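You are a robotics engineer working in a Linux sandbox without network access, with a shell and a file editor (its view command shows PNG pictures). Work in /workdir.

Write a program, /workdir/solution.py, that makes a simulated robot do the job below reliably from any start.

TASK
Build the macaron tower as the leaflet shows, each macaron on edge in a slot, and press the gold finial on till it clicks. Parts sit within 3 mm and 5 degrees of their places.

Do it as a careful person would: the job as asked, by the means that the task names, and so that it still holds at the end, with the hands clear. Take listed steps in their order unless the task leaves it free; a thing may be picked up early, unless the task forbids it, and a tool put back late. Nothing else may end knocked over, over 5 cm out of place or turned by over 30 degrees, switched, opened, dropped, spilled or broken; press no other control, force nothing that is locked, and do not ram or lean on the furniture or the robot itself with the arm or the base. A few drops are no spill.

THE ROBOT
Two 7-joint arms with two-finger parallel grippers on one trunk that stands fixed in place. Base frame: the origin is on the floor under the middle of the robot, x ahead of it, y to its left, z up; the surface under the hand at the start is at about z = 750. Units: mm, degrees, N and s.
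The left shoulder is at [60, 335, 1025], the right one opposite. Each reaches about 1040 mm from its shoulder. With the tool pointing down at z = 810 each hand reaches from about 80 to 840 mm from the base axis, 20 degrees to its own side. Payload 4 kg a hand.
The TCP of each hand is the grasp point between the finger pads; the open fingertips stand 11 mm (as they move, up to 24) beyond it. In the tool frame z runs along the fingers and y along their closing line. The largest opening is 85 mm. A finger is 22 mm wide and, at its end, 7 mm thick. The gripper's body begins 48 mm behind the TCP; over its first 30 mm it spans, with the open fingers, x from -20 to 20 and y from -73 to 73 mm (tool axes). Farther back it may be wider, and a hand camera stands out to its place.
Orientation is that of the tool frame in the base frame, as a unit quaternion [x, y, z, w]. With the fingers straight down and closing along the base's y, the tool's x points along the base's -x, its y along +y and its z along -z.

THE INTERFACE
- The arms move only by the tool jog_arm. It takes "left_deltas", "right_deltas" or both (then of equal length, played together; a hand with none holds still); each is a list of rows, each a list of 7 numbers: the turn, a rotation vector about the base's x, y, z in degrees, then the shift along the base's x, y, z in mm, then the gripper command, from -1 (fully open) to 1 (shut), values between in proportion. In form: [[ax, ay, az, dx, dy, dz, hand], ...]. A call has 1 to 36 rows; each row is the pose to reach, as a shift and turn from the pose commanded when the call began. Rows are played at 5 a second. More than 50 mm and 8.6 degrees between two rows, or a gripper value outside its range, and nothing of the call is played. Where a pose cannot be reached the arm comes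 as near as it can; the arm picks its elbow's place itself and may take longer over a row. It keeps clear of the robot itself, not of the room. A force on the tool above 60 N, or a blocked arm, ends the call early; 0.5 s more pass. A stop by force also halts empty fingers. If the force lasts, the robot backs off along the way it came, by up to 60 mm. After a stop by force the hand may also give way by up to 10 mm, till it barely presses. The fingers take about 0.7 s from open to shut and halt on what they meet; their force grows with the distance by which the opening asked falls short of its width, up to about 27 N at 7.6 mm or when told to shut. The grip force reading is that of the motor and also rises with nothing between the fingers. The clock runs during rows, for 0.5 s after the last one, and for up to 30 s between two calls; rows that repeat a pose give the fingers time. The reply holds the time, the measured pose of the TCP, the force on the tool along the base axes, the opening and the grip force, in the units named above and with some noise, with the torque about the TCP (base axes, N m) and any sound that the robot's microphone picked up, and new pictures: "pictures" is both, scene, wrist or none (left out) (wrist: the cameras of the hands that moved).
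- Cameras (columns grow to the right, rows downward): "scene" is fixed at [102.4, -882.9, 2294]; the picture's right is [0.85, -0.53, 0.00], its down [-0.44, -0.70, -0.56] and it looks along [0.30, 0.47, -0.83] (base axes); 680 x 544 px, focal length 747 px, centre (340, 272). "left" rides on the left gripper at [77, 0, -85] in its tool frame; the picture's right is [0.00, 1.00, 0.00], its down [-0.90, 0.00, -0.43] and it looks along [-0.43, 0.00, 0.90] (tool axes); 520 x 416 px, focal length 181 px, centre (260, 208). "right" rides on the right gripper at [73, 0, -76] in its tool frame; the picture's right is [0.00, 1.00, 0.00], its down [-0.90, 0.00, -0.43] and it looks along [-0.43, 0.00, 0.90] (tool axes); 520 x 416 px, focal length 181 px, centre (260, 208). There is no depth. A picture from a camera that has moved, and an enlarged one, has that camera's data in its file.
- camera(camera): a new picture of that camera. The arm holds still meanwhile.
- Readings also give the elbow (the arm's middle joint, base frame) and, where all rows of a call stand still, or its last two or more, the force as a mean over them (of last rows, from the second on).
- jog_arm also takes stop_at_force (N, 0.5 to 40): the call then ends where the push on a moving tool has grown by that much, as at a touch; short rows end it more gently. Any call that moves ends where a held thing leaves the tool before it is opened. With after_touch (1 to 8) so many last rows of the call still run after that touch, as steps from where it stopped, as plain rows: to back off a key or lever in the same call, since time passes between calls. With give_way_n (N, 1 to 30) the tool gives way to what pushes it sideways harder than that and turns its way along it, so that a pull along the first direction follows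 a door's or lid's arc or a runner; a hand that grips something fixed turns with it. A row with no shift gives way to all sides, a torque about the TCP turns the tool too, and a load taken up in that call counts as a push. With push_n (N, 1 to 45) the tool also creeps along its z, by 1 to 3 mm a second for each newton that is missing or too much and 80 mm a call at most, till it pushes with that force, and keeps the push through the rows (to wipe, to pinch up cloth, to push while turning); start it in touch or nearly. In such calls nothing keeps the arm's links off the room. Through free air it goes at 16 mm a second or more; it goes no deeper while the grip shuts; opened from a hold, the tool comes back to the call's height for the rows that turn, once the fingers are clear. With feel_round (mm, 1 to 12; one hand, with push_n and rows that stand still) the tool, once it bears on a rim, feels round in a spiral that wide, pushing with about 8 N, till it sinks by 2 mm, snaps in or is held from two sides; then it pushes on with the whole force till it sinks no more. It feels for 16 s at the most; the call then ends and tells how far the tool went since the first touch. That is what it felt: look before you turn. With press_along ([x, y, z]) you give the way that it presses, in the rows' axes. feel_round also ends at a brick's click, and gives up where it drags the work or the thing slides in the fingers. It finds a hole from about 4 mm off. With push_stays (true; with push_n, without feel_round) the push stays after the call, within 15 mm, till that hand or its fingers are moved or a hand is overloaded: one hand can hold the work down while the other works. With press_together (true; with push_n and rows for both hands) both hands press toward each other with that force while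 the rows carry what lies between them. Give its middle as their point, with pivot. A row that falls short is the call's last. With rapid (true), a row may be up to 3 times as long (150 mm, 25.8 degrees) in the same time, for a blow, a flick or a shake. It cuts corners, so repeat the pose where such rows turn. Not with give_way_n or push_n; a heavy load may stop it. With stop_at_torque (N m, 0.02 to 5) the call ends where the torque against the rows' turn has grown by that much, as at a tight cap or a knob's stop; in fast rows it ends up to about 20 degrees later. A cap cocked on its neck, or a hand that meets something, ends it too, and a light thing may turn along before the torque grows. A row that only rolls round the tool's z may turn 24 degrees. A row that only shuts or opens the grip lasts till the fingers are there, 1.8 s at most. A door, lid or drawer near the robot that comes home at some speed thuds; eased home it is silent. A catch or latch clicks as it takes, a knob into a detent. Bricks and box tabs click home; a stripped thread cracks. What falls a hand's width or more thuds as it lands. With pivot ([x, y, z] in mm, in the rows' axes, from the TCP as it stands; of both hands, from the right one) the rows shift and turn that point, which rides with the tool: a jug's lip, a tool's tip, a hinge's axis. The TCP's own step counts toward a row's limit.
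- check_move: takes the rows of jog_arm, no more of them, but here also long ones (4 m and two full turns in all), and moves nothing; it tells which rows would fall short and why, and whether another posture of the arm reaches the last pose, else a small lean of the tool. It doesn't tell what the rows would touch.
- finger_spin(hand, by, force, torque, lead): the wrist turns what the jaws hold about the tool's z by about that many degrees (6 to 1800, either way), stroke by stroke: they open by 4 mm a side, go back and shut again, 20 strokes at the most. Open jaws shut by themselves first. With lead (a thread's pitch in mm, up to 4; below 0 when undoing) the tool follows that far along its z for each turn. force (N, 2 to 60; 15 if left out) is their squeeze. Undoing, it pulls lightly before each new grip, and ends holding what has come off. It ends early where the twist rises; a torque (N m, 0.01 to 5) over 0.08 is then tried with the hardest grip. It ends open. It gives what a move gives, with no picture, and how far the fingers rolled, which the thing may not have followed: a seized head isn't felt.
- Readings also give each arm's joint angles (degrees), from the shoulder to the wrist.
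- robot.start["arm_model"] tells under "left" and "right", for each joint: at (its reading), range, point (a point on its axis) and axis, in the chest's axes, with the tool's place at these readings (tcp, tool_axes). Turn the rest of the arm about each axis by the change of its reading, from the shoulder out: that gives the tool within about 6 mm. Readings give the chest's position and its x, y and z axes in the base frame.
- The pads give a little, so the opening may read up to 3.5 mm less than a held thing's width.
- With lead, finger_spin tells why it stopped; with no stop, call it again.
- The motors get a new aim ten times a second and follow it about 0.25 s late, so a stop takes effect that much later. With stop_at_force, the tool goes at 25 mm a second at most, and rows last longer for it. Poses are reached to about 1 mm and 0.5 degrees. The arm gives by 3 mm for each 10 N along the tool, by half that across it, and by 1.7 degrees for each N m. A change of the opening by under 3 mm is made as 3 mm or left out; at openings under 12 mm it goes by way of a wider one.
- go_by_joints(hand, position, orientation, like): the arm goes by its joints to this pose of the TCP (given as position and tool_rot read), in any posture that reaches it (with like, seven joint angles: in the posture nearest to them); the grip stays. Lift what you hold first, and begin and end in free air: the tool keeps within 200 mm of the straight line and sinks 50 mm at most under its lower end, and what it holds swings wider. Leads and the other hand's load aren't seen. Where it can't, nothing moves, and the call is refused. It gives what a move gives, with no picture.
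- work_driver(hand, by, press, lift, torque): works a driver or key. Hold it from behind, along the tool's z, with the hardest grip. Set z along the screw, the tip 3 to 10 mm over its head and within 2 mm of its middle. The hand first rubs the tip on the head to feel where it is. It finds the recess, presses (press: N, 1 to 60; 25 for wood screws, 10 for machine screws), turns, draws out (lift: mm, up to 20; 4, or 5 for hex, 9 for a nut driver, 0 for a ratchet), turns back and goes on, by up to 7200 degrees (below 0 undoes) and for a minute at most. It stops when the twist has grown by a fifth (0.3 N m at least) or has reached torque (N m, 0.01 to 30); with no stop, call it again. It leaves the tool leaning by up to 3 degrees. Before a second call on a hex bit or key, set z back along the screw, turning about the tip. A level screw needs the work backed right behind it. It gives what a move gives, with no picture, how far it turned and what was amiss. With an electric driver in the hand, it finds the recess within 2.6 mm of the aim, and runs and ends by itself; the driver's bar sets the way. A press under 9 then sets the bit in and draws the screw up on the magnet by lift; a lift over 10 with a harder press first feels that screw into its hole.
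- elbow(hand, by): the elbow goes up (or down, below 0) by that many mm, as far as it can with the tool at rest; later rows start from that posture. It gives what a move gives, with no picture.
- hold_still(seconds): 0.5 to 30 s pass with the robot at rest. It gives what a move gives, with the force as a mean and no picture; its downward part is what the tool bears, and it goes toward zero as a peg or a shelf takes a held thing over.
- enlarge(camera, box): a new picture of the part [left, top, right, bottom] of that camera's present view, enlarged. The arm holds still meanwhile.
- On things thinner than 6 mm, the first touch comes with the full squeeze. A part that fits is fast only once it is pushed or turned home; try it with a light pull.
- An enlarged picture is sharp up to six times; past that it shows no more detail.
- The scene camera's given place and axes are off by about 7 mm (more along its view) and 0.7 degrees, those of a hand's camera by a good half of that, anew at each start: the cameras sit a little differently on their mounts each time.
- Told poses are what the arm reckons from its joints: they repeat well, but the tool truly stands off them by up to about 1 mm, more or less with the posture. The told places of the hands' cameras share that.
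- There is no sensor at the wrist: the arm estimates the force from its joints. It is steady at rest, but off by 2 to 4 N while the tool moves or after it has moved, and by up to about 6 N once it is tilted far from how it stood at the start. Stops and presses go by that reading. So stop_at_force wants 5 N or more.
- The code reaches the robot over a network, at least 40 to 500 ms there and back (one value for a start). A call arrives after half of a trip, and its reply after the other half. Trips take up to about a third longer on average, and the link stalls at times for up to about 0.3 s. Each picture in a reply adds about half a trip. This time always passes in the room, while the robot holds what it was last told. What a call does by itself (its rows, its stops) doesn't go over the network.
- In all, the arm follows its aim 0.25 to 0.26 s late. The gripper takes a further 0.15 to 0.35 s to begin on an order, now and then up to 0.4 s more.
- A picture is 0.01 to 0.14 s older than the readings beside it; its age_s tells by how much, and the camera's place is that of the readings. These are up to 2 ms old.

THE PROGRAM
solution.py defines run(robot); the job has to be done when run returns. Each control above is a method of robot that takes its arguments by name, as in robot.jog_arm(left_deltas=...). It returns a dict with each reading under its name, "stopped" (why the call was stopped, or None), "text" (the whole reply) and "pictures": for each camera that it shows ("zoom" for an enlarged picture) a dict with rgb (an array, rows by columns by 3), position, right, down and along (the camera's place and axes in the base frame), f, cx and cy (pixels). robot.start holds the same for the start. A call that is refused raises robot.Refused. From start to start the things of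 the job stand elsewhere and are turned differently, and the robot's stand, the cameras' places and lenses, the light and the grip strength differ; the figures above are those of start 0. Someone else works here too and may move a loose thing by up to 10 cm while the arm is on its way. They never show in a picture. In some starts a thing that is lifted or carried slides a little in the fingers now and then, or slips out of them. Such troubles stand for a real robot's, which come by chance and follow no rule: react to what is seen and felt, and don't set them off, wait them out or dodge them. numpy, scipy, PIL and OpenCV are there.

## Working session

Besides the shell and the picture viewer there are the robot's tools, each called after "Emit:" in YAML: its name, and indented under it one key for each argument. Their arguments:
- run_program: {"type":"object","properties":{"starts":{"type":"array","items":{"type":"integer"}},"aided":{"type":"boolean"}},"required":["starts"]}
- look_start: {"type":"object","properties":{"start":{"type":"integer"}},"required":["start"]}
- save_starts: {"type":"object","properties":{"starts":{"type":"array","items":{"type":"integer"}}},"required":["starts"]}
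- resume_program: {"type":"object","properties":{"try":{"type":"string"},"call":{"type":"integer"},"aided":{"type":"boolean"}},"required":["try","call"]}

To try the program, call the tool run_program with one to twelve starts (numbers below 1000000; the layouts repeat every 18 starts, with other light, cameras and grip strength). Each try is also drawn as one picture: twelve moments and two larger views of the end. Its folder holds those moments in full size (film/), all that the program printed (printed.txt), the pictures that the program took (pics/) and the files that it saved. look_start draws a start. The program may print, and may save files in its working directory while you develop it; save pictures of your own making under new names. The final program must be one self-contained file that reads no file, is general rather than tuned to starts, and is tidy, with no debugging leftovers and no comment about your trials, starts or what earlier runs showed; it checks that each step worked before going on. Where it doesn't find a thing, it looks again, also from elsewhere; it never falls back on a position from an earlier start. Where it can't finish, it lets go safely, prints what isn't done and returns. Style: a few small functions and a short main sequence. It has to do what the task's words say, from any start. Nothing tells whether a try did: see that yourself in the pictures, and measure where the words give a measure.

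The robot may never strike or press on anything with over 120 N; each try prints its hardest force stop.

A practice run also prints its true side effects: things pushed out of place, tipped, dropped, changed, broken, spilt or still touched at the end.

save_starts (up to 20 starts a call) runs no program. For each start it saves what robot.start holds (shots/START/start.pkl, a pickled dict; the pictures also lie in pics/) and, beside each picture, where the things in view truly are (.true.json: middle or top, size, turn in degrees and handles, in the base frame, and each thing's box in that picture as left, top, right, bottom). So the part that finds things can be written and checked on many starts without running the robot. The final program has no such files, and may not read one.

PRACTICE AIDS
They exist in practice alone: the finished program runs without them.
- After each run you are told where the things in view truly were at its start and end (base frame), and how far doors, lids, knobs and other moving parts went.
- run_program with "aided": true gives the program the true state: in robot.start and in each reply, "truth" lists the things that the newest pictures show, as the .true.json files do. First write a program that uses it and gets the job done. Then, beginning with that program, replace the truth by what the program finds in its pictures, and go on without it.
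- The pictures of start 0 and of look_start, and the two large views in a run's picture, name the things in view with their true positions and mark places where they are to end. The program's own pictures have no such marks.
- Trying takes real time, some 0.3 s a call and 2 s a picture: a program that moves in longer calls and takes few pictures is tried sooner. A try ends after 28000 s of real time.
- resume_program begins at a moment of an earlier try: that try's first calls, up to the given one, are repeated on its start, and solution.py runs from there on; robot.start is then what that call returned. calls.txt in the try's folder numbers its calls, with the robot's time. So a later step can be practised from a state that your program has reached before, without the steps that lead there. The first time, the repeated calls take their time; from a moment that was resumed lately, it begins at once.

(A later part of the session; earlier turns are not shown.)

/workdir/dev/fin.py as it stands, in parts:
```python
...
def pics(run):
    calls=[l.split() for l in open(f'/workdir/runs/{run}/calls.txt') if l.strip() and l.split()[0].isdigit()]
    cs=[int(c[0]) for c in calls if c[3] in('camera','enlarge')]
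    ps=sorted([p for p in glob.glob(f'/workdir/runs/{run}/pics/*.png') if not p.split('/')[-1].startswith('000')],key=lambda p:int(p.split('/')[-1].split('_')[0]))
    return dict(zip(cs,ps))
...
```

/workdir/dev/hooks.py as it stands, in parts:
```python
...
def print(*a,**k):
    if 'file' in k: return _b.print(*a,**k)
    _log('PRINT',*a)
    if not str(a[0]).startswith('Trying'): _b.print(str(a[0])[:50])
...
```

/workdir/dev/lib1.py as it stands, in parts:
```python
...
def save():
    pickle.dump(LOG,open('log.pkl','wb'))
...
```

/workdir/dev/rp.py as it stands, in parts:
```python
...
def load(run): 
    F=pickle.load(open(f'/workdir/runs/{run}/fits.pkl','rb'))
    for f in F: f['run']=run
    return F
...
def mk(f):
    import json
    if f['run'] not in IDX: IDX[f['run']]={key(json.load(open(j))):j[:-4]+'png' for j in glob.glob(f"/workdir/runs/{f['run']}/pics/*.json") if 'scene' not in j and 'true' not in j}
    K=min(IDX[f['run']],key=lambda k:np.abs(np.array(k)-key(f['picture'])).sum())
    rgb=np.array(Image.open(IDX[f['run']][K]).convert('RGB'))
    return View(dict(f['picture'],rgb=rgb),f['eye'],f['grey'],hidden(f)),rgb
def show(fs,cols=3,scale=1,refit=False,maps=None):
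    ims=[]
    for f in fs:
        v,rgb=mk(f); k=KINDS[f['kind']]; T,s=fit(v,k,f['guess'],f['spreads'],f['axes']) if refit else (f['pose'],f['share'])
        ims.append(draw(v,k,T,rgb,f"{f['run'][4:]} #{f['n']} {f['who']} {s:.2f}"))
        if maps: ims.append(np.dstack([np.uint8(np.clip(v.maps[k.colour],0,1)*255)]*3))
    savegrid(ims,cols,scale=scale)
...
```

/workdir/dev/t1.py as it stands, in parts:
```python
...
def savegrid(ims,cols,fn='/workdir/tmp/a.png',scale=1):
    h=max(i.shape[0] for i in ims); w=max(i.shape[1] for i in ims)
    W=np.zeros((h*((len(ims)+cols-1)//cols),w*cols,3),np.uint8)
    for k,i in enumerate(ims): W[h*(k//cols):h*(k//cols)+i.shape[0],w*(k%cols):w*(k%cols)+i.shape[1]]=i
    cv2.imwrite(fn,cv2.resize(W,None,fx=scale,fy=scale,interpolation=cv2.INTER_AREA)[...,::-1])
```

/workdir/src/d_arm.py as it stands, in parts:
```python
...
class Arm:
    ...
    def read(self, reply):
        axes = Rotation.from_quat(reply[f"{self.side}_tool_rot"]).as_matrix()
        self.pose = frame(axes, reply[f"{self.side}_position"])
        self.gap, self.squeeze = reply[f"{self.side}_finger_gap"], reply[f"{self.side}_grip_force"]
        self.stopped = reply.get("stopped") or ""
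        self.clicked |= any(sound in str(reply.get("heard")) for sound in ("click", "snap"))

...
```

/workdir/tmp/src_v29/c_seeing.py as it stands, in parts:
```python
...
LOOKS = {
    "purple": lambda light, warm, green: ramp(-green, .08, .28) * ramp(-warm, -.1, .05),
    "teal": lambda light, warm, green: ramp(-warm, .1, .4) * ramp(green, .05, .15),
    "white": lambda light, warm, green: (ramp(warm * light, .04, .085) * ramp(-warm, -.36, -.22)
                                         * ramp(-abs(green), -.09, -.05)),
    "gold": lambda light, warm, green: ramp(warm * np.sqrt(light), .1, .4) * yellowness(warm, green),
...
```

```bash
cd /workdir; cat src/c_seeing.py; cat dev/sum.py; cat dev/fin.py; cat tmp/case.py; cat tmp/anywhere.py
```

```text
# ---------------------------------------------------------------- seeing

# A fit's leeway along and about the axes: of the tool for a held part, else of the robot's base.
AT_REST, TUMBLED = (10, 10, .1, .1, .1, 15), (10, 10, 15, 20, 20, 20)
JUST_SET, IN_HAND, BY_THE_PEG = (2, 2, 1, 3, 3, 4), (3, .3, 3, 1, 8, 1), (3, .3, 3, 3, 8, 10)


def ramp(value, low, high):
    return np.clip((value - low) / (high - low), 0, 1)


def yellowness(warm, green):
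    return ramp(green - .06 * warm, .015, .05)


# How much a pixel looks like each thing, by its brightness and its red-blue and green-magenta tints (table: 1, 0, 0).
LOOKS = {
    "purple": lambda light, warm, green: ramp(-green, .08, .28) * ramp(-warm, -.1, .05),
    "teal": lambda light, warm, green: ramp(-warm, .1, .4) * ramp(green, .05, .15),
    "white": lambda light, warm, green: (ramp(warm * light, .04, .085) * ramp(-warm, -.36, -.22)
                                         * ramp(-abs(green), -.09, -.05)),
    "gold": lambda light, warm, green: ramp(warm * np.sqrt(light), .1, .4) * yellowness(warm, green),
    "gilt": lambda light, warm, green: ramp(warm * np.sqrt(light), .1, .5) * (.6 + .4 * yellowness(warm, green)),
    "wood": lambda light, warm, green: ramp(warm, .2, .4) * ramp(-abs(green - .03), -.11, -.05),
    "ring": lambda light, warm, green: ramp(warm, 0, .6),
    "wall": lambda light, warm, green: 4 * np.log(light),
}


class View:
    """A hand camera's picture. The mount's error and the table's colour are taken out; hidden bodies are masked."""

    def __init__(self, picture, eye, grey, hidden):
        axes = Rotation.from_matrix(np.c_[picture["right"], picture["down"], picture["along"]]).as_matrix()
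        self.pose = frame(axes, picture["position"]) @ eye
        self.focal, self.centre = picture["f"], np.array([picture["cx"], picture["cy"]])
        self.rgb = cv2.GaussianBlur(np.float32(picture["rgb"]), (0, 0), 1) / grey
        self.maps = {"clear": np.ones(self.rgb.shape[:2], np.float32)}
        for body in hidden:
            cv2.fillConvexPoly(self.maps["clear"], cv2.convexHull(np.int32(self.project(body))), 0)

    def depth(self, points):
        return np.maximum((points - self.pose[:3, 3]) @ self.pose[:3, 2], 5)

    def project(self, points):
        sideways = (points - self.pose[:3, 3]) @ self.pose[:3, :2]
        return self.centre + self.focal * sideways / self.depth(points)[..., None]

    def behind(self, point, height):
        """Where the line of sight through a point comes to this height."""
        camera = self.pose[:3, 3]
        return camera + (point - camera) * (height - camera[2]) / (point[2] - camera[2])

    def sample(self, name, pixels):
        if name not in self.maps:
            red, green, blue = np.moveaxis(self.rgb, -1, 0)
            light = (red + green + blue) / 3 + .05
            self.maps[name] = LOOKS[name](light, (red - blue) / light, (green - (red + blue) / 2) / light)
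        return map_coordinates(self.maps[name], [pixels[..., 1] - .5, pixels[..., 0] - .5], order=1)


def silhouette(view, kind, pose):
    """Points and tangents along a part's outline as this view sees it, in the part's frame."""
    shadows = [np.float32(view.project(apply(pose, body))) for body in kind.solids]
    hulls = [cv2.convexHull(shadow, returnPoints=False)[:, 0] for shadow in shadows]
    found = []
    for body, shadow, hull in zip(kind.solids, shadows, hulls):
        loop = np.r_[hull, hull[0]]
        run = np.r_[0, np.cumsum(np.linalg.norm(np.diff(shadow[loop], axis=0), axis=1))]
        stops = np.arange(0, run[-1], 2 * view.focal / view.depth(pose[:3, 3]))
        points, ahead = (np.stack([np.interp(stops + d, run, c) for c in body[loop].T], 1) for d in (0, .1))
        for point, next_point, pixel in zip(points, ahead, view.project(apply(pose, points))):
            if all(s is shadow or cv2.pointPolygonTest(s[h], tuple(pixel), True) < -3 for s, h in zip(shadows, hulls)):
                found.append((point, unit(next_point - point)))
    return np.array(found).reshape(-1, 2, 3).transpose(1, 0, 2)


def lines(view, kind, pose):
    """What shows where a part is: (look, pattern across the line, its half width, points, tangents) for each line."""
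    if kind.slots:
        ring = circle(kind.ring, 0, 160)
        found = [("ring", "ridge", 2.6, ring, unit(np.cross(Z, ring)))]
        crests = np.vstack([np.linspace((-9, y, WALL), (9, y, WALL), 6) for y in (-16.3, 16.3)])
        filling = np.array([(-7, 0, 38.7), (0, 0, 40), (7, 0, 38.7)])
        for slot, held in zip(slot_frames(kind), kind.slots):
            *sign, points = (held.colour, "groove", 4, filling) if held else ("wall", "ridge", 1.6, crests)
            found.append((*sign, apply(slot, points), np.tile(slot[:3, 0], (len(points), 1))))
        return found
    look = "gilt" if kind.colour == "gold" else kind.colour  # at its outline, gold takes on the tints around it
    found = [(look, "edge", .8, *silhouette(view, kind, pose))]
    if kind in MACARONS:
        filling = circle(20, 0, 72)
        facing = dot(unit(filling), unit(apply(inverse(pose), view.pose[:3, 3]) - filling)) > .35
        found.append((kind.colour, "groove", 4, filling[facing], unit(np.cross(Z, filling[facing]))))
    return found


def match(view, kind, pose, reach):
    """Searches across the part's lines. Gives their points, the pixels found, the normals (mm a pixel) and the hits."""
    found, steps = [], np.linspace(-reach, reach, 41)
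    for look, pattern, half, points, tangents in lines(view, kind, pose):
        pixels = view.project(apply(pose, points))
        normals = unit(view.project(apply(pose, points + tangents)) - pixels) @ [[0, -1], [1, 0]]
        scale = view.focal / view.depth(apply(pose, points))[:, None]
        def across(name, by):
            return view.sample(name, pixels[:, None] + ((steps + by) * scale)[..., None] * normals[:, None])
        before, middle, after = across(look, -half), across(look, 0), across(look, half)
        response = {"edge": before - after, "ridge": middle - np.maximum(before, after),
                    "groove": np.minimum(before, after) - middle}[pattern]
        best = np.argmax(response * (1 - .4 * (steps / reach) ** 2), 1)
        peak = response[np.arange(len(best)), best]
        weight = np.maximum(response - .5 * peak[:, None], 1e-9) * (abs(steps - steps[best, None]) < half + .3)
        pixels = pixels + (weight @ steps / weight.sum(1))[:, None] * scale * normals
        seen = across("clear", 0)[:, 10:31].min(1) > .5
        found.append([column[seen] for column in (points, pixels, normals / scale, peak > .12)])
    return [np.concatenate(column) for column in zip(*found)]


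def misses(view, pose, matched):
    """How far the lines' points lie off what was found, in mm."""
    points, pixels, normals, hits = matched
    return dot(view.project(apply(pose, points)) - pixels, normals)[hits]


def agreement(view, kind, pose):
    """The share of the part's lines that the picture bears out."""
    matched = match(view, kind, pose, 2)
    return np.sum(abs(misses(view, pose, matched)) < .8) / max(len(matched[0]), 30)


def solve(errors, guess, spreads, tolerance):
    """A robust Gauss-Newton step on parameters that are expected within these spreads of zero."""
    error = errors(guess)
    slopes = np.stack([(errors(guess + .01 * e) - error) / .01 for e in np.eye(len(guess))], 1)
    prior, step = 1 / np.square(spreads), np.zeros(len(guess))
    for _ in range(8):
        weighted = slopes.T / (1 + ((error + slopes @ step) / tolerance) ** 2)
        step = -np.linalg.solve(weighted @ slopes + np.diag(prior), weighted @ error + prior * guess)
    return guess + step


def fit(view, kind, pose, spreads, axes=np.eye(4)):
    """Fits a part near this pose; spreads is its leeway along and about the axes. Gives the pose and its agreement."""
    def posed(by):
        return axes @ nudged(inverse(axes) @ pose @ shift(kind.grip * Z), by) @ shift(-kind.grip * Z)
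    by = np.zeros(6)
    for reach in (9, 7, 5, 3, 2):
        matched = match(view, kind, posed(by), reach)
        by = solve(lambda b: misses(view, posed(b), matched), by, spreads, reach / 5)
    return posed(by), agreement(view, kind, posed(by))


def from_above(view, look, height, cell=2):
    """A look as a map of the level plane at this height, with the places of its cells."""
    places = np.stack(np.meshgrid(*[np.arange(*span, cell) for span in AREA], [height], indexing="ij"), -1)[:, :, 0]
    pixels = view.project(places)
    return np.float32(view.sample(look, pixels) * view.sample("clear", pixels)), places


def blobs(view, colour):
    """Places where something of this colour and about a macaron's size may be, the likeliest first."""
    chart, places = from_above(view, colour, TABLE + 28)
    chart = cv2.GaussianBlur(chart, (0, 0), 4.5) - cv2.GaussianBlur(chart, (0, 0), 14)
    peaks = (chart == maximum_filter(chart, 17)) & (chart > .2)
    return places[peaks][np.argsort(-chart[peaks])]


def find_racks(view):
    """The outlines of the wooden racks, or of as much of them as is in view."""
    chart, places = from_above(view, "wood", TABLE + RACK)
    contours, _ = cv2.findContours(np.uint8(chart > .5), cv2.RETR_EXTERNAL, cv2.CHAIN_APPROX_SIMPLE)
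    hulls = [cv2.convexHull(contour)[:, 0] for contour in contours]
    return [places[hull[:, 1], hull[:, 0]] for hull in hulls if cv2.contourArea(hull) > 1200]


def stands_out(view, part):
    """Whether the part is in full view and its colour ends at its outline."""
    outline = view.project(apply(part.pose, silhouette(view, part.kind, part.pose)[0]))
    inside, outside = (view.sample(part.kind.colour, outline + by * (outline - outline.mean(0))) for by in (-.4, .3))
    return view.sample("clear", outline).mean() > .9 and np.mean(inside - outside) > .4


def likeliest_ring(view, kind, height):
    chart, places = from_above(view, "ring", height)
    ridges = np.minimum(cv2.morphologyEx(chart, cv2.MORPH_TOPHAT, np.ones((5, 5))), .15)
    radii = 2 * np.hypot(*np.mgrid[-56:57, -56:57])
    pattern = np.exp(-((radii - kind.ring) / 3) ** 2) - .5 * np.exp(-((abs(radii - kind.ring) - 8) / 3) ** 2)
    votes = cv2.filter2D(ridges, -1, np.float32(pattern), borderType=cv2.BORDER_CONSTANT)
    return places[np.unravel_index(votes.argmax(), votes.shape)]


def best_fit(view, guesses, spreads):
    """Fits each guessed part and gives the one that agrees best, with its share."""
    fits = [(guess.kind, *fit(view, guess.kind, guess.pose, spreads)) for guess in guesses]
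    kind, pose, share = max(fits, key=lambda found: found[2])
    return Part(kind, pose), share


def spun(part):
    """Guesses for a part: a plate's ring fits at any turn, so its slots are looked for all round."""
    steps = 18 // len(part.kind.slots) if part.kind.slots else 0
    return [Part(part.kind, part.pose @ turn(Z, 10 * step)) for step in sorted(range(-steps, steps + 1), key=abs)]


def locate(view, guesses, leeway=AT_REST, aslant=False):
    """The best fit of a part at rest; or, where that is poor and aslant is set, of one that lies on something."""
    part, share = best_fit(view, guesses, leeway)
    if aslant and share < (.75 if part.kind.slots else .6):
        tumbled, better = best_fit(view, guesses, TUMBLED)
        in_view = view.sample("clear", view.project(tumbled.bodies()[0])).mean() > .75
        at_hand = TABLE + 8 < tumbled.grip_point()[2] < TABLE + 220
        other_plate = tumbled.kind.slots and tumbled.pose[2, 2] > np.cos(np.radians(3))  # fits too, at another height
        if better > max(share + .15, .6) and at_hand and in_view and not other_plate:
            return tumbled, better
    return part, share


"""summary of runs: python3 dev/sum.py 030"""
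import sys,glob,re,collections
for d in sorted(sum([glob.glob(f'/workdir/runs/{a}*') for a in sys.argv[1:]],[]),key=lambda s:(s.split('_')[0],int(s.split('start')[1]))):
    L=open(d+'/log.txt').read().split('\n'); T=[re.sub(r'^\d+s ','',l).replace('TROUBLE ','').replace(' macaron','')[:60] for l in L if 'TROUBLE' in l]
    fm=max([float(m.group(2)) for l in L for m in [re.search(r'gap (2[2-6]\.\d) (\S+)',l)] if m and float(m.group(2))<12]+[0])
    print(d.split('/')[-1],L[-2].split(' ')[:2],'picks',sum('CHOOSE' in l for l in L),'lowers',sum('LOWER' in l for l in L),'refused',sum('REFUSED' in l for l in L),'Fmax',fm,T[:6],'CRASH' if any('Traceback' in l for l in L) else '')
"""helpers for runs of the final build: pictures by call number"""
exec(open('/workdir/dev/t1.py').read())
import json
from PIL import Image,ImageDraw
def pics(run):
    calls=[l.split() for l in open(f'/workdir/runs/{run}/calls.txt') if l.strip() and l.split()[0].isdigit()]
    cs=[int(c[0]) for c in calls if c[3] in('camera','enlarge')]
    ps=sorted([p for p in glob.glob(f'/workdir/runs/{run}/pics/*.png') if not p.split('/')[-1].startswith('000')],key=lambda p:int(p.split('/')[-1].split('_')[0]))
    return dict(zip(cs,ps))
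def montage(run,ns,cols=3,size=(520,416)):
    P=pics(run); M=Image.new('RGB',(size[0]*cols,size[1]*((len(ns)+cols-1)//cols)))
    for i,n in enumerate(ns):
        im=Image.open(P[n]).convert('RGB').resize(size); j=json.load(open(P[n][:-3]+'json'))
        ImageDraw.Draw(im).text((4,4),f"#{n} {P[n].split('/')[-1]} {j['position']}",fill=(255,255,0)); M.paste(im,(size[0]*(i%cols),size[1]*(i//cols)))
    M.save('/workdir/tmp/a.png')
import sys; CASES=eval(sys.argv[1]); sys.argv=['',0,0]
s=open('/workdir/tmp/anywhere.py').read()
s=s.replace('for it in range(count):','for it,(n_,k_,st_,x_,y_,az_,lv_) in enumerate(CASES):').replace('n=int(rng.integers(18))','n=n_').replace('kind,stance=[(FINIAL,1),(FINIAL,2),(COLUMN,1),(FINIAL,1),(COLUMN,1)][it%5]','kind,stance=G[k_],st_').replace('rng.choice([6,12])','lv_')
s=s.replace('rng.uniform(310,860),rng.uniform(-560,500)','x_,y_').replace('rng.uniform(0,360)','az_').replace('if gap>0 and rng.random()<np.exp(-gap/60)+.15: break','break')
s=s.replace("def pk(j,p): picks[0]+=1;","def pk(j,p): picks[0]+=1; print('    pick',p.arm.side,p.part.grip_point().round(),'tilt',round(np.degrees(np.arccos(np.clip(p.part.pose[2,2],-1,1)))),'az',round(np.degrees(np.arctan2(p.part.pose[1,2],p.part.pose[0,2]))),G['_tool'](p.part.pose@p.grasp),'w',p.width,'cost %.1f'%p.cost);")
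exec(s)
"""mock: a gold part lies anywhere; is it brought to the tower?  argv: seed count"""
import sys; seed,count=map(int,sys.argv[1:3]); sys.argv=sys.argv[:1]
src=open('/workdir/dev/mock.py').read().replace('/workdir/tmp/mock',f'/workdir/tmp/m{seed%2}'); exec(src[:src.index('for n in map')])
rng=np.random.default_rng(seed); G['_fit']=lambda v,k,p,s,a=None:(p,.9); G['_log']=lambda *a:None
picks=[0]; _pick=G['pick']
def pk(j,p): picks[0]+=1; return _pick(j,p)
G['pick']=pk
for it in range(count):
    n=int(rng.integers(18)); job=Job(Rb(n)); parts=[]; racks=[]
    for a in job.arms: a.grey=np.ones(3,np.float32)
    for t in layout(n):
        k=KN.get(t['name']); c=np.array(t['centre'],float)
        if k is BASE: base=Part(BASE,min(resting(BASE,BASE.stances[0],c,t['yaw']-90)@look_alikes(BASE),key=lambda p:p[0,0]))
        elif k in MACARONS: parts.append(Part(k,resting(k,(90,30),c,t['yaw']+90))); racks.append(apply(shift(c*[1,1,0]+760*Z)@turn(Z,t['yaw']),box((-38,38),(-32,32),(0,0))))
        elif k in(LARGE,SMALL): parts.append(Part(k,resting(k,k.stances[0],c,t['yaw']-90)))
    kind,stance=[(FINIAL,1),(FINIAL,2),(COLUMN,1),(FINIAL,1),(COLUMN,1)][it%5]
    job.tower=[base]; job.racks=racks; job.loose=parts
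    for k in LEAFLET[1:18 if kind is FINIAL else rng.choice([6,12])]:
        if k is FINIAL: break
        job.tower.append(Part(k,job.top_plate().pose@free_seats(job,k)[0]))
        p=next((p for p in job.loose if p.kind is k),None)
        if p: job.loose.remove(p); job.taken.append(p)
    rel=job.relief(); room=cv2.distanceTransform(np.uint8(rel.heights<TABLE+1),cv2.DIST_L2,3)
    while True:
        spot=np.array([rng.uniform(310,860),rng.uniform(-560,500),TABLE]); part=Part(kind,resting(kind,kind.stances[stance],spot,rng.uniform(0,360)))
        gap=room[tuple(rel.cells(np.vstack(part.bodies())).T)].min()
        if gap>0 and rng.random()<np.exp(-gap/60)+.15: break
    job.loose.append(part); picks[0]=0; az=np.degrees(np.arctan2(part.pose[1,2],part.pose[0,2]))
    try: G['add_part'](job,kind); r='ok'
    except Trouble as e: r=str(e)
    print(r,kind.name,stance,picks[0],n,spot[:2].round(),round(az),'gap',round(gap),'to base',round(np.linalg.norm(spot[:2]-base.pose[:2,3])),flush=True); G['_S']['fits']=[]
```

```bash
cd /workdir; for s in 8 16 0 17 10 11 15 3 13; do echo "== $s"; grep -E 'DROP|TROUBLE|PRINT' runs/062_start$s/log.txt | cut -c1-150 | head -14; done; ls runs/062_start8
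```

```text
== 8
385s #328 DROP column [511.7 208.5 875.5]
391s #335 TROUBLE the column slipped out of the fingers
391s #335 PRINT Trying again: the column slipped out of the fingers.
770s #652 DROP column [516.6  74.7 892.9]
776s #659 TROUBLE the column slipped out of the fingers
776s #659 PRINT Trying again: the column slipped out of the fingers.
842s #714 DROP column [573.5  92.  904.9]
848s #721 TROUBLE the column slipped out of the fingers
848s #721 PRINT Trying again: the column slipped out of the fingers.
920s #777 DROP column [558.8 157.1 890.3]
926s #784 TROUBLE the column slipped out of the fingers
926s #784 PRINT Trying again: the column slipped out of the fingers.
1283s #1061 DROP finial [ 690.4 -211.1  980.2]
1289s #1068 TROUBLE the finial slipped out of the fingers
== 16
166s #141 TROUBLE the purple macaron is not where it was
166s #141 PRINT Trying again: the purple macaron is not where it was.
961s #871 DROP finial [ 450.4 -117.9  920.3]
967s #878 TROUBLE the finial slipped out of the fingers
967s #878 PRINT Trying again: the finial slipped out of the fingers.
1030s #917 DROP finial [540.2  29.1 998.5]
1036s #924 TROUBLE the finial slipped out of the fingers
1036s #924 PRINT Trying again: the finial slipped out of the fingers.
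1104s #963 DROP finial [503.3 -78.2 904.8]
1110s #970 TROUBLE the finial slipped out of the fingers
1110s #970 PRINT Trying again: the finial slipped out of the fingers.
1165s #1008 TROUBLE the finial is out of reach
1165s #1008 PRINT Trying again: the finial is out of reach.
1229s #1047 TROUBLE the finial is out of reach
== 0
1107s #753 DROP finial [ 596.8 -430.2  920.4]
1115s #760 TROUBLE the finial slipped out of the fingers
1115s #760 PRINT Trying again: the finial slipped out of the fingers.
1195s #805 DROP finial [ 479.2 -248.5  875.1]
1203s #810 TROUBLE the finial slipped out of the fingers
1203s #810 PRINT Trying again: the finial slipped out of the fingers.
1250s #837 TROUBLE the finial is out of reach
1250s #837 PRINT Trying again: the finial is out of reach.
1306s #863 TROUBLE the finial is out of reach
1306s #863 PRINT Trying again: the finial is out of reach.
1359s #887 TROUBLE the finial is out of reach
1359s #887 PRINT Trying again: the finial is out of reach.
1416s #914 TROUBLE the finial is out of reach
1416s #914 PRINT Trying again: the finial is out of reach.
== 17
453s #340 DROP column [593.  -53.5 917.3]
460s #347 TROUBLE the column slipped out of the fingers
460s #347 PRINT Trying again: the column slipped out of the fingers.
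868s #686 TROUBLE the column is out of reach
868s #686 PRINT Trying again: the column is out of reach.
929s #737 TROUBLE the column is out of reach
929s #737 PRINT Trying again: the column is out of reach.
989s #788 TROUBLE the column is out of reach
989s #788 PRINT Trying again: the column is out of reach.
1050s #840 TROUBLE the column is out of reach
1050s #840 PRINT Trying again: the column is out of reach.
1109s #889 TROUBLE the column is out of reach
1109s #889 PRINT Trying again: the column is out of reach.
1170s #939 TROUBLE the column is out of reach
== 10
395s #352 DROP column [718.   64.7 918.1]
402s #359 TROUBLE the column slipped out of the fingers
402s #359 PRINT Trying again: the column slipped out of the fingers.
463s #437 TROUBLE the column is out of reach
463s #437 PRINT Trying again: the column is out of reach.
526s #515 TROUBLE the column is out of reach
526s #515 PRINT Trying again: the column is out of reach.
584s #583 TROUBLE the column is out of reach
584s #583 PRINT Trying again: the column is out of reach.
662s #675 TROUBLE the column is out of reach
662s #675 PRINT Trying again: the column is out of reach.
724s #755 TROUBLE the column is out of reach
724s #755 PRINT Trying again: the column is out of reach.
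784s #834 TROUBLE the column is out of reach
== 11
395s #349 DROP column [ 672.  -325.8  873.9]
401s #356 TROUBLE the column slipped out of the fingers
401s #356 PRINT Trying again: the column slipped out of the fingers.
483s #438 DROP column [694.1 -69.9 904.6]
489s #445 TROUBLE the column slipped out of the fingers
489s #445 PRINT Trying again: the column slipped out of the fingers.
577s #527 DROP column [780.4 322.4 875.2]
583s #534 TROUBLE the column slipped out of the fingers
583s #534 PRINT Trying again: the column slipped out of the fingers.
916s #829 TROUBLE the column is out of reach
916s #829 PRINT Trying again: the column is out of reach.
963s #879 TROUBLE the column is out of reach
963s #879 PRINT Trying again: the column is out of reach.
1008s #929 TROUBLE the column is out of reach
== 15
378s #344 DROP column [577.2 -97.4 901.3]
384s #351 TROUBLE the column slipped out of the fingers
384s #351 PRINT Trying again: the column slipped out of the fingers.
465s #445 DROP column [591.2 160.6 892.6]
471s #452 TROUBLE the column slipped out of the fingers
471s #452 PRINT Trying again: the column slipped out of the fingers.
823s #774 TROUBLE the column is out of reach
823s #774 PRINT Trying again: the column is out of reach.
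867s #824 TROUBLE the column is out of reach
867s #824 PRINT Trying again: the column is out of reach.
917s #876 TROUBLE the column is out of reach
917s #876 PRINT Trying again: the column is out of reach.
966s #925 TROUBLE the column is out of reach
966s #925 PRINT Trying again: the column is out of reach.
== 3
463s #341 DROP column [ 550.1 -235.6  888.2]
471s #348 TROUBLE the column slipped out of the fingers
471s #348 PRINT Trying again: the column slipped out of the fingers.
850s #641 TROUBLE the column is out of reach
850s #641 PRINT Trying again: the column is out of reach.
907s #690 TROUBLE the column is out of reach
907s #690 PRINT Trying again: the column is out of reach.
966s #740 TROUBLE the column is out of sight
966s #740 PRINT Trying again: the column is out of sight.
1023s #790 TROUBLE the column is out of reach
1023s #790 PRINT Trying again: the column is out of reach.
1083s #840 TROUBLE the column is out of reach
1083s #840 PRINT Trying again: the column is out of reach.
1143s #890 TROUBLE the column is out of reach
== 13
412s #351 DROP column [735.8 367.2 871.1]
418s #358 TROUBLE the column slipped out of the fingers
418s #358 PRINT Trying again: the column slipped out of the fingers.
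752s #657 TROUBLE the fingers missed the column
752s #657 PRINT Trying again: the fingers missed the column.
865s #749 DROP column [660.9 -15.7 948.7]
871s #756 TROUBLE the column slipped out of the fingers
871s #756 PRINT Trying again: the column slipped out of the fingers.
970s #830 TROUBLE the column is out of sight
970s #830 PRINT Trying again: the column is out of sight.
1069s #899 TROUBLE the column is out of sight
1069s #899 PRINT Trying again: the column is out of sight.
1177s #971 TROUBLE the column is out of sight
1177s #971 PRINT Trying again: the column is out of sight.
calls.txt
film
film.png
fits.pkl
log.txt
pics
printed.txt
solution.py
```

```bash
cd /workdir; grep -c DROP runs/062_*/log.txt; cat > tmp/lastsee.py <<'E'
import sys
exec(open('/workdir/dev/fin.py').read())
import re
def last(run,kind):
    L=open(f'/workdir/runs/{run}/log.txt').read().split('\n')
    c=[l for l in L if ' SEE ' in l and kind in l]
    return c
M=Image.new('RGB',(520*3,416*3))
for i,(s,k) in enumerate([(8,'finial'),(16,'finial'),(0,'finial'),(17,'column'),(10,'column'),(11,'column'),(15,'column'),(3,'column'),(13,'column')]):
    run=f'062_start{s}'; c=last(run,k); print(s,c[-1][:170]); n=int(re.search(r'#(\d+)',c[-1]).group(1)); P=pics(run)
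    im=Image.open(P[n]).convert('RGB').resize((520,416)); ImageDraw.Draw(im).text((4,4),f'{s} #{n}',fill=(255,0,0)); M.paste(im,(520*(i%3),416*(i//3)))
M.save('/workdir/tmp/a.png')
E
python3 tmp/lastsee.py
```

```text
runs/062_start0/log.txt:2
runs/062_start1/log.txt:8
runs/062_start10/log.txt:1
runs/062_start11/log.txt:3
runs/062_start13/log.txt:2
runs/062_start15/log.txt:2
runs/062_start16/log.txt:3
runs/062_start17/log.txt:1
runs/062_start3/log.txt:1
runs/062_start4/log.txt:4
runs/062_start6/log.txt:6
runs/062_start8/log.txt:6
8 1568s #1234 SEE 0.60 45 finial [519.3  -1.6 779. ] tilt 180.0 az 116
16 1357s #1125 SEE 0.75 88 finial [ 621.8 -117.6  764.6] tilt 86.0 az 93
0 1471s #940 SEE 0.90 60 finial [ 469.1 -291.1  758.5] tilt 3.7 az -163Traceback (most recent call last):
  File "/workdir/tmp/lastsee.py", line 11, in <module>
    im=Image.open(P[n]).convert('RGB').resize((520,416)); ImageDraw.Draw(im).text((4,4),f'{s} #{n}',fill=(255,0,0)); M.paste(im,(520*(i%3),416*(i//3)))
                  ~^^^
KeyError: 940
```

View /workdir/tmp/a.png

```text
The path /workdir/tmp/a.png does not exist. Please provide a valid path.
```

```bash
cd /workdir; ls runs/062_start0/pics | wc -l; ls runs/062_start0/pics | tail -3; tail -3 runs/062_start0/calls.txt; df -h . | tail -1; sed -i 's/im=Image.open(P\[n\])/n=max(k for k in P if k<=n); print("  ",n); im=Image.open(P[n])/' tmp/lastsee.py; python3 tmp/lastsee.py; cat dev/rp.py
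```

```text
818
997_right.png
998_zoom.json
998_zoom.png
937 1472.1 s enlarge
938 1480.8 s jog_arm
939 1482.5 s go_by_joints
/dev/vda        252G   33G   50G  40% /
8 1568s #1234 SEE 0.60 45 finial [519.3  -1.6 779. ] tilt 180.0 az 116
   1234
16 1357s #1125 SEE 0.75 88 finial [ 621.8 -117.6  764.6] tilt 86.0 az 93
   1125
0 1471s #940 SEE 0.90 60 finial [ 469.1 -291.1  758.5] tilt 3.7 az -163
   937
17 1230s #989 SEE 1.00 76 column [ 579.8 -186.1  763. ] tilt 90.0 az 96 | err [ 0.8 -1.1  0. ] tyaw 6.0 ttilt 90
   989
10 784s #834 SEE 0.85 52 column [ 592.5 -365.6  776.5] tilt 0.0 az 173 | err [ 0.5 -0.6  0.5] tyaw -100.0 ttilt 0
   834
11 1190s #1129 SEE 1.00 75 column [764.1 333.3 763. ] tilt 90.0 az -124 | err [ 0.1 -0.7  0. ] tyaw -34.0 ttilt 90
   1129
15 1118s #1081 SEE 0.99 83 column [639.7 236.2 763. ] tilt 90.0 az -5 | err [ 0.7 -1.8  0. ] tyaw 84.0 ttilt 90
   1081
3 1189s #933 SEE 0.76 66 column [ 492.5 -342.4  763. ] tilt 90.0 az -85 | err [ -2.5  -9.4 -10. ] tyaw -175.0 ttilt 91
   933
13 1364s #1104 SEE 0.60 40 column [ 878.6 -362.4  777.4] tilt 99.1 az -87 | err [ 155.6 -406.4  -33.6] tyaw 161.0 ttilt 0
   1104
exec(open('/workdir/dev/t1.py').read())
from PIL import Image
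KINDS={k.name:k for k in LEAFLET}
def load(run): 
    F=pickle.load(open(f'/workdir/runs/{run}/fits.pkl','rb'))
    for f in F: f['run']=run
    return F
def hidden(f):
    h=[apply(f['tool'],box(*s)) for s in hand_boxes(f['gap'],f['gap'])[:6]]+[apply(f['tool'],box((-40,24),(-45,45),(-75,-45)))]
    if f['held'] and f['masked']: h+=[apply(f['tool']@f['held'][1],b) for b in KINDS[f['held'][0]].solids]
    return h
IDX={}
def key(c): return tuple(np.r_[c['position'],c['cx'],c['cy'],c['f']])
def mk(f):
    import json
    if f['run'] not in IDX: IDX[f['run']]={key(json.load(open(j))):j[:-4]+'png' for j in glob.glob(f"/workdir/runs/{f['run']}/pics/*.json") if 'scene' not in j and 'true' not in j}
    K=min(IDX[f['run']],key=lambda k:np.abs(np.array(k)-key(f['picture'])).sum())
    rgb=np.array(Image.open(IDX[f['run']][K]).convert('RGB'))
    return View(dict(f['picture'],rgb=rgb),f['eye'],f['grey'],hidden(f)),rgb
def show(fs,cols=3,scale=1,refit=False,maps=None):
    ims=[]
    for f in fs:
        v,rgb=mk(f); k=KINDS[f['kind']]; T,s=fit(v,k,f['guess'],f['spreads'],f['axes']) if refit else (f['pose'],f['share'])
        ims.append(draw(v,k,T,rgb,f"{f['run'][4:]} #{f['n']} {f['who']} {s:.2f}"))
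        if maps: ims.append(np.dstack([np.uint8(np.clip(v.maps[k.colour],0,1)*255)]*3))
    savegrid(ims,cols,scale=scale)
if __name__=='__main__' and len(sys.argv)>2:
    F=load(sys.argv[1]); show([f for f in F if f['who']!='wide' and str(f['n']) in sys.argv[2].split(',')],int(sys.argv[3]) if len(sys.argv)>3 else 3,maps=len(sys.argv)>4)
```

```bash
cd /workdir; cat > tmp/lastsee.py <<'E'
import sys; sys.argv=sys.argv[:1]
exec(open('/workdir/dev/rp.py').read())
fs=[]
for s,k in [(8,'finial'),(16,'finial'),(0,'finial'),(17,'column'),(10,'column'),(11,'column'),(15,'column'),(3,'column'),(13,'column')]:
    F=[f for f in load(f'062_start{s}') if f['who']=='see' and f['kind']==k and f['true'] and np.linalg.norm(np.array(f['true']['centre'])-f['pose'][:3,3])<60 and f['true']['centre'][2]<800]
    if s==10: F=[f for f in F if f['true']['tilt']>45]
    f=F[-1]; print(s,f['n'],f['share'],f['true']); fs.append(f)
show(fs)
E
python3 tmp/lastsee.py; grep -n "def savegrid" -A6 dev/t1.py
```

```text
12:def savegrid(ims,cols,fn='/workdir/tmp/a.png',scale=1):
13-    h=max(i.shape[0] for i in ims); w=max(i.shape[1] for i in ims)
14-    W=np.zeros((h*((len(ims)+cols-1)//cols),w*cols,3),np.uint8)
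15-    for k,i in enumerate(ims): W[h*(k//cols):h*(k//cols)+i.shape[0],w*(k%cols):w*(k%cols)+i.shape[1]]=i
16-    cv2.imwrite(fn,cv2.resize(W,None,fx=scale,fy=scale,interpolation=cv2.INTER_AREA)[...,::-1])Traceback (most recent call last):
  File "/workdir/tmp/lastsee.py", line 7, in <module>
    f=F[-1]; print(s,f['n'],f['share'],f['true']); fs.append(f)
      ~^^^^
IndexError: list index out of range
```

```bash
cd /workdir; cat > tmp/lastsee.py <<'E'
import sys; sys.argv=sys.argv[:1]
exec(open('/workdir/dev/rp.py').read())
fs=[]
for s,k,p in [(8,'finial',(528,-3)),(16,'finial',(624,-118)),(0,'finial',(461,-291)),(17,'column',(579,-185)),(10,'column',(738,74)),(11,'column',(764,334)),(15,'column',(639,238)),(3,'column',(495,-333))]:
    F=[f for f in load(f'062_start{s}') if f['who']=='see' and f['kind'] in('finial','column') and np.linalg.norm(p-f['pose'][:2,3])<60]
    if not F: print(s,'none'); continue
    f=F[-1]; print(s,f['n'],f['share'],f['true']); fs.append(f)
show(fs)
E
python3 tmp/lastsee.py
```

```text
8 1234 0.6 None
16 1125 0.75 None
0 940 0.9 None
17 989 1.0 {'name': 'tower column', 'centre': [579.0, -185.0, 763.0], 'size': [26.0, 26.0, 53.0], 'yaw': 6.0, 'tilt': 90, 'foot_top_z': [747.0, 778.0]}
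10 828 1.0 {'name': 'tower column', 'centre': [738.0, 74.0, 777.0], 'size': [26.0, 26.0, 53.0], 'yaw': 24.0, 'tilt': 91, 'foot_top_z': [759.0, 795.0]}
11 1129 1.0 {'name': 'tower column', 'centre': [764.0, 334.0, 763.0], 'size': [26.0, 26.0, 53.0], 'yaw': -34.0, 'tilt': 90, 'foot_top_z': [747.0, 778.0]}
15 1081 0.9879518072289156 {'name': 'tower column', 'centre': [639.0, 238.0, 763.0], 'size': [26.0, 26.0, 53.0], 'yaw': 84.0, 'tilt': 90, 'foot_top_z': [746.0, 780.0]}
3 940 0.55 None
```

View /workdir/tmp/a.png

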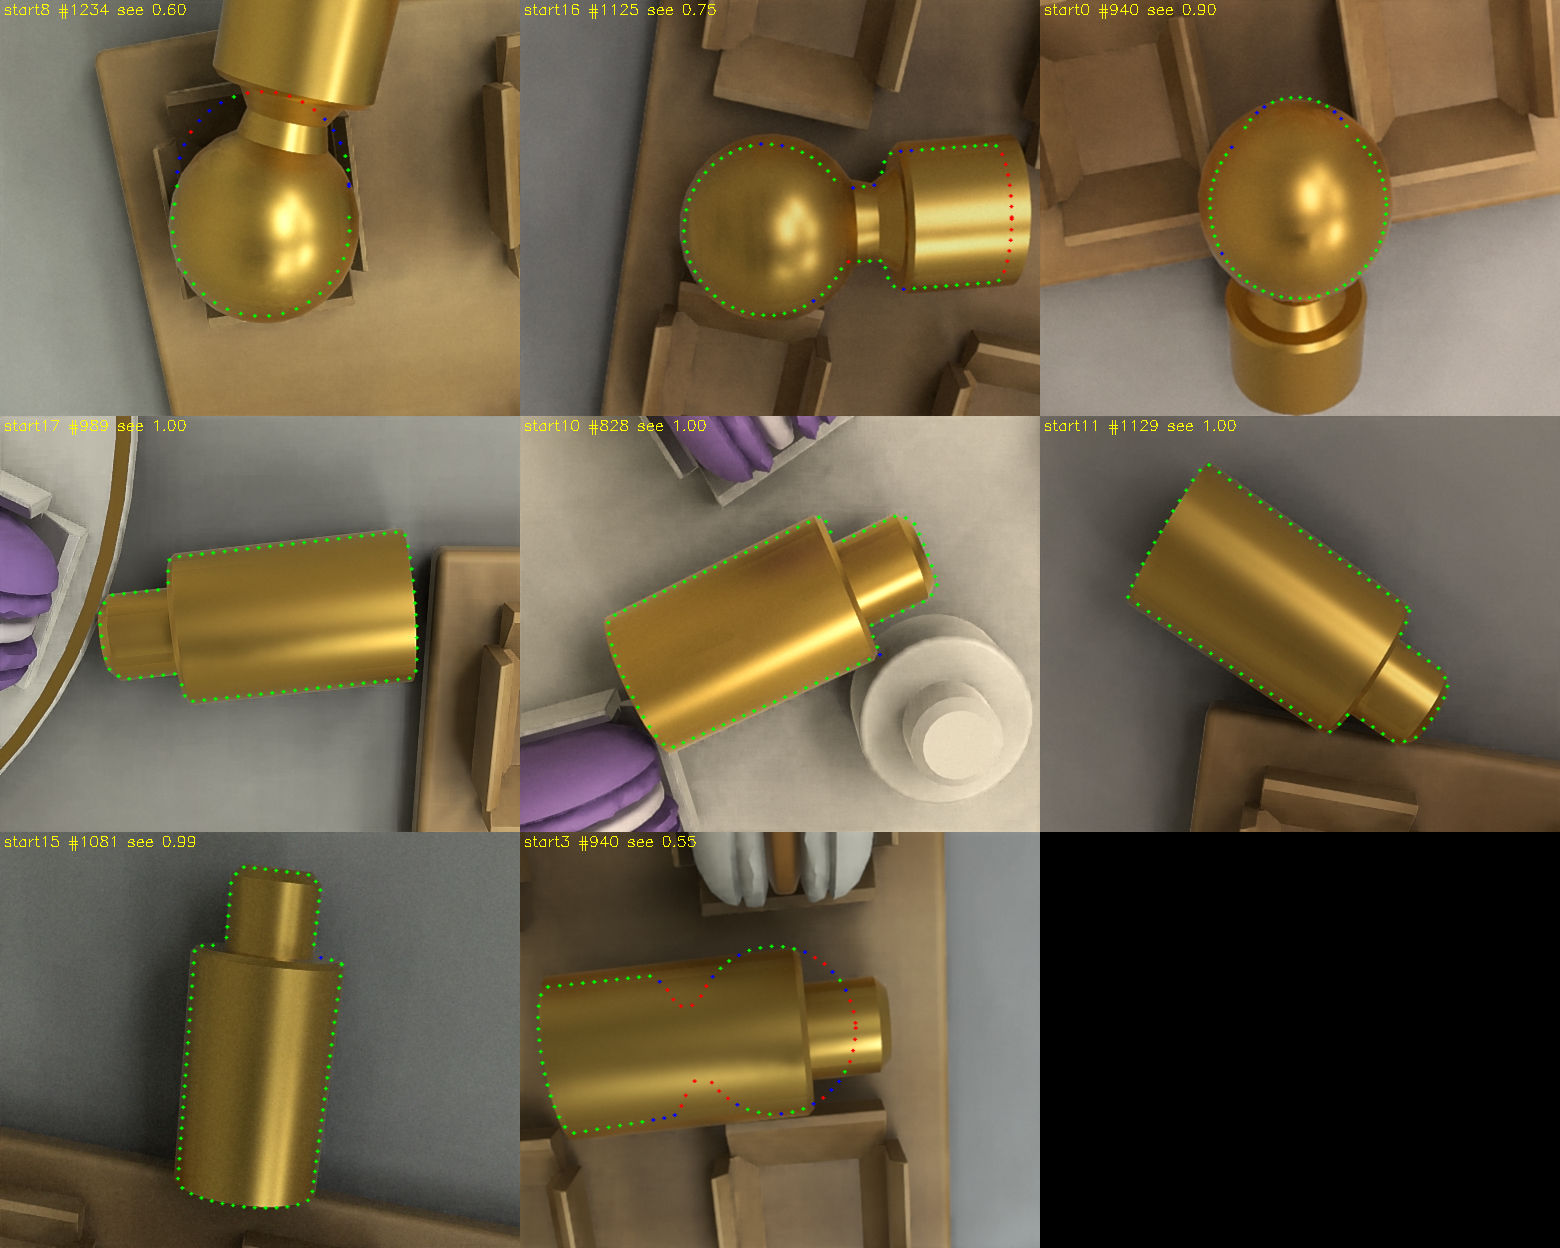

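```bash
cd /workdir; cat > tmp/maps.py <<'E'
import sys; sys.argv=sys.argv[:1]
exec(open('/workdir/dev/rp.py').read())
ims=[]
for s,k,p in [(8,'finial',(528,-3)),(16,'finial',(624,-118)),(0,'finial',(461,-291)),(15,'column',(639,238)),(3,'column',(495,-333))]:
    F=[f for f in load(f'062_start{s}') if f['who']=='see' and f['kind'] in('finial','column') and np.linalg.norm(p-f['pose'][:2,3])<60]
    f=F[-1]; v,rgb=mk(f)
    red,green,blue=np.moveaxis(v.rgb,-1,0); light=(red+green+blue)/3+.05; w=(red-blue)/light; g=(green-(red+blue)/2)/light
    cm=lambda a:cv2.applyColorMap(np.uint8(np.clip(a,0,1)*255),cv2.COLORMAP_JET)[...,::-1]
    ims+=[rgb,cm(w/1.5),cm((g+.1)/.3),cm(LOOKS['gilt'](light,w,g)),cm(LOOKS['wood'](light,w,g))]
savegrid(ims,5,scale=.6)
E
python3 tmp/maps.py
```

```text
(no output)
```

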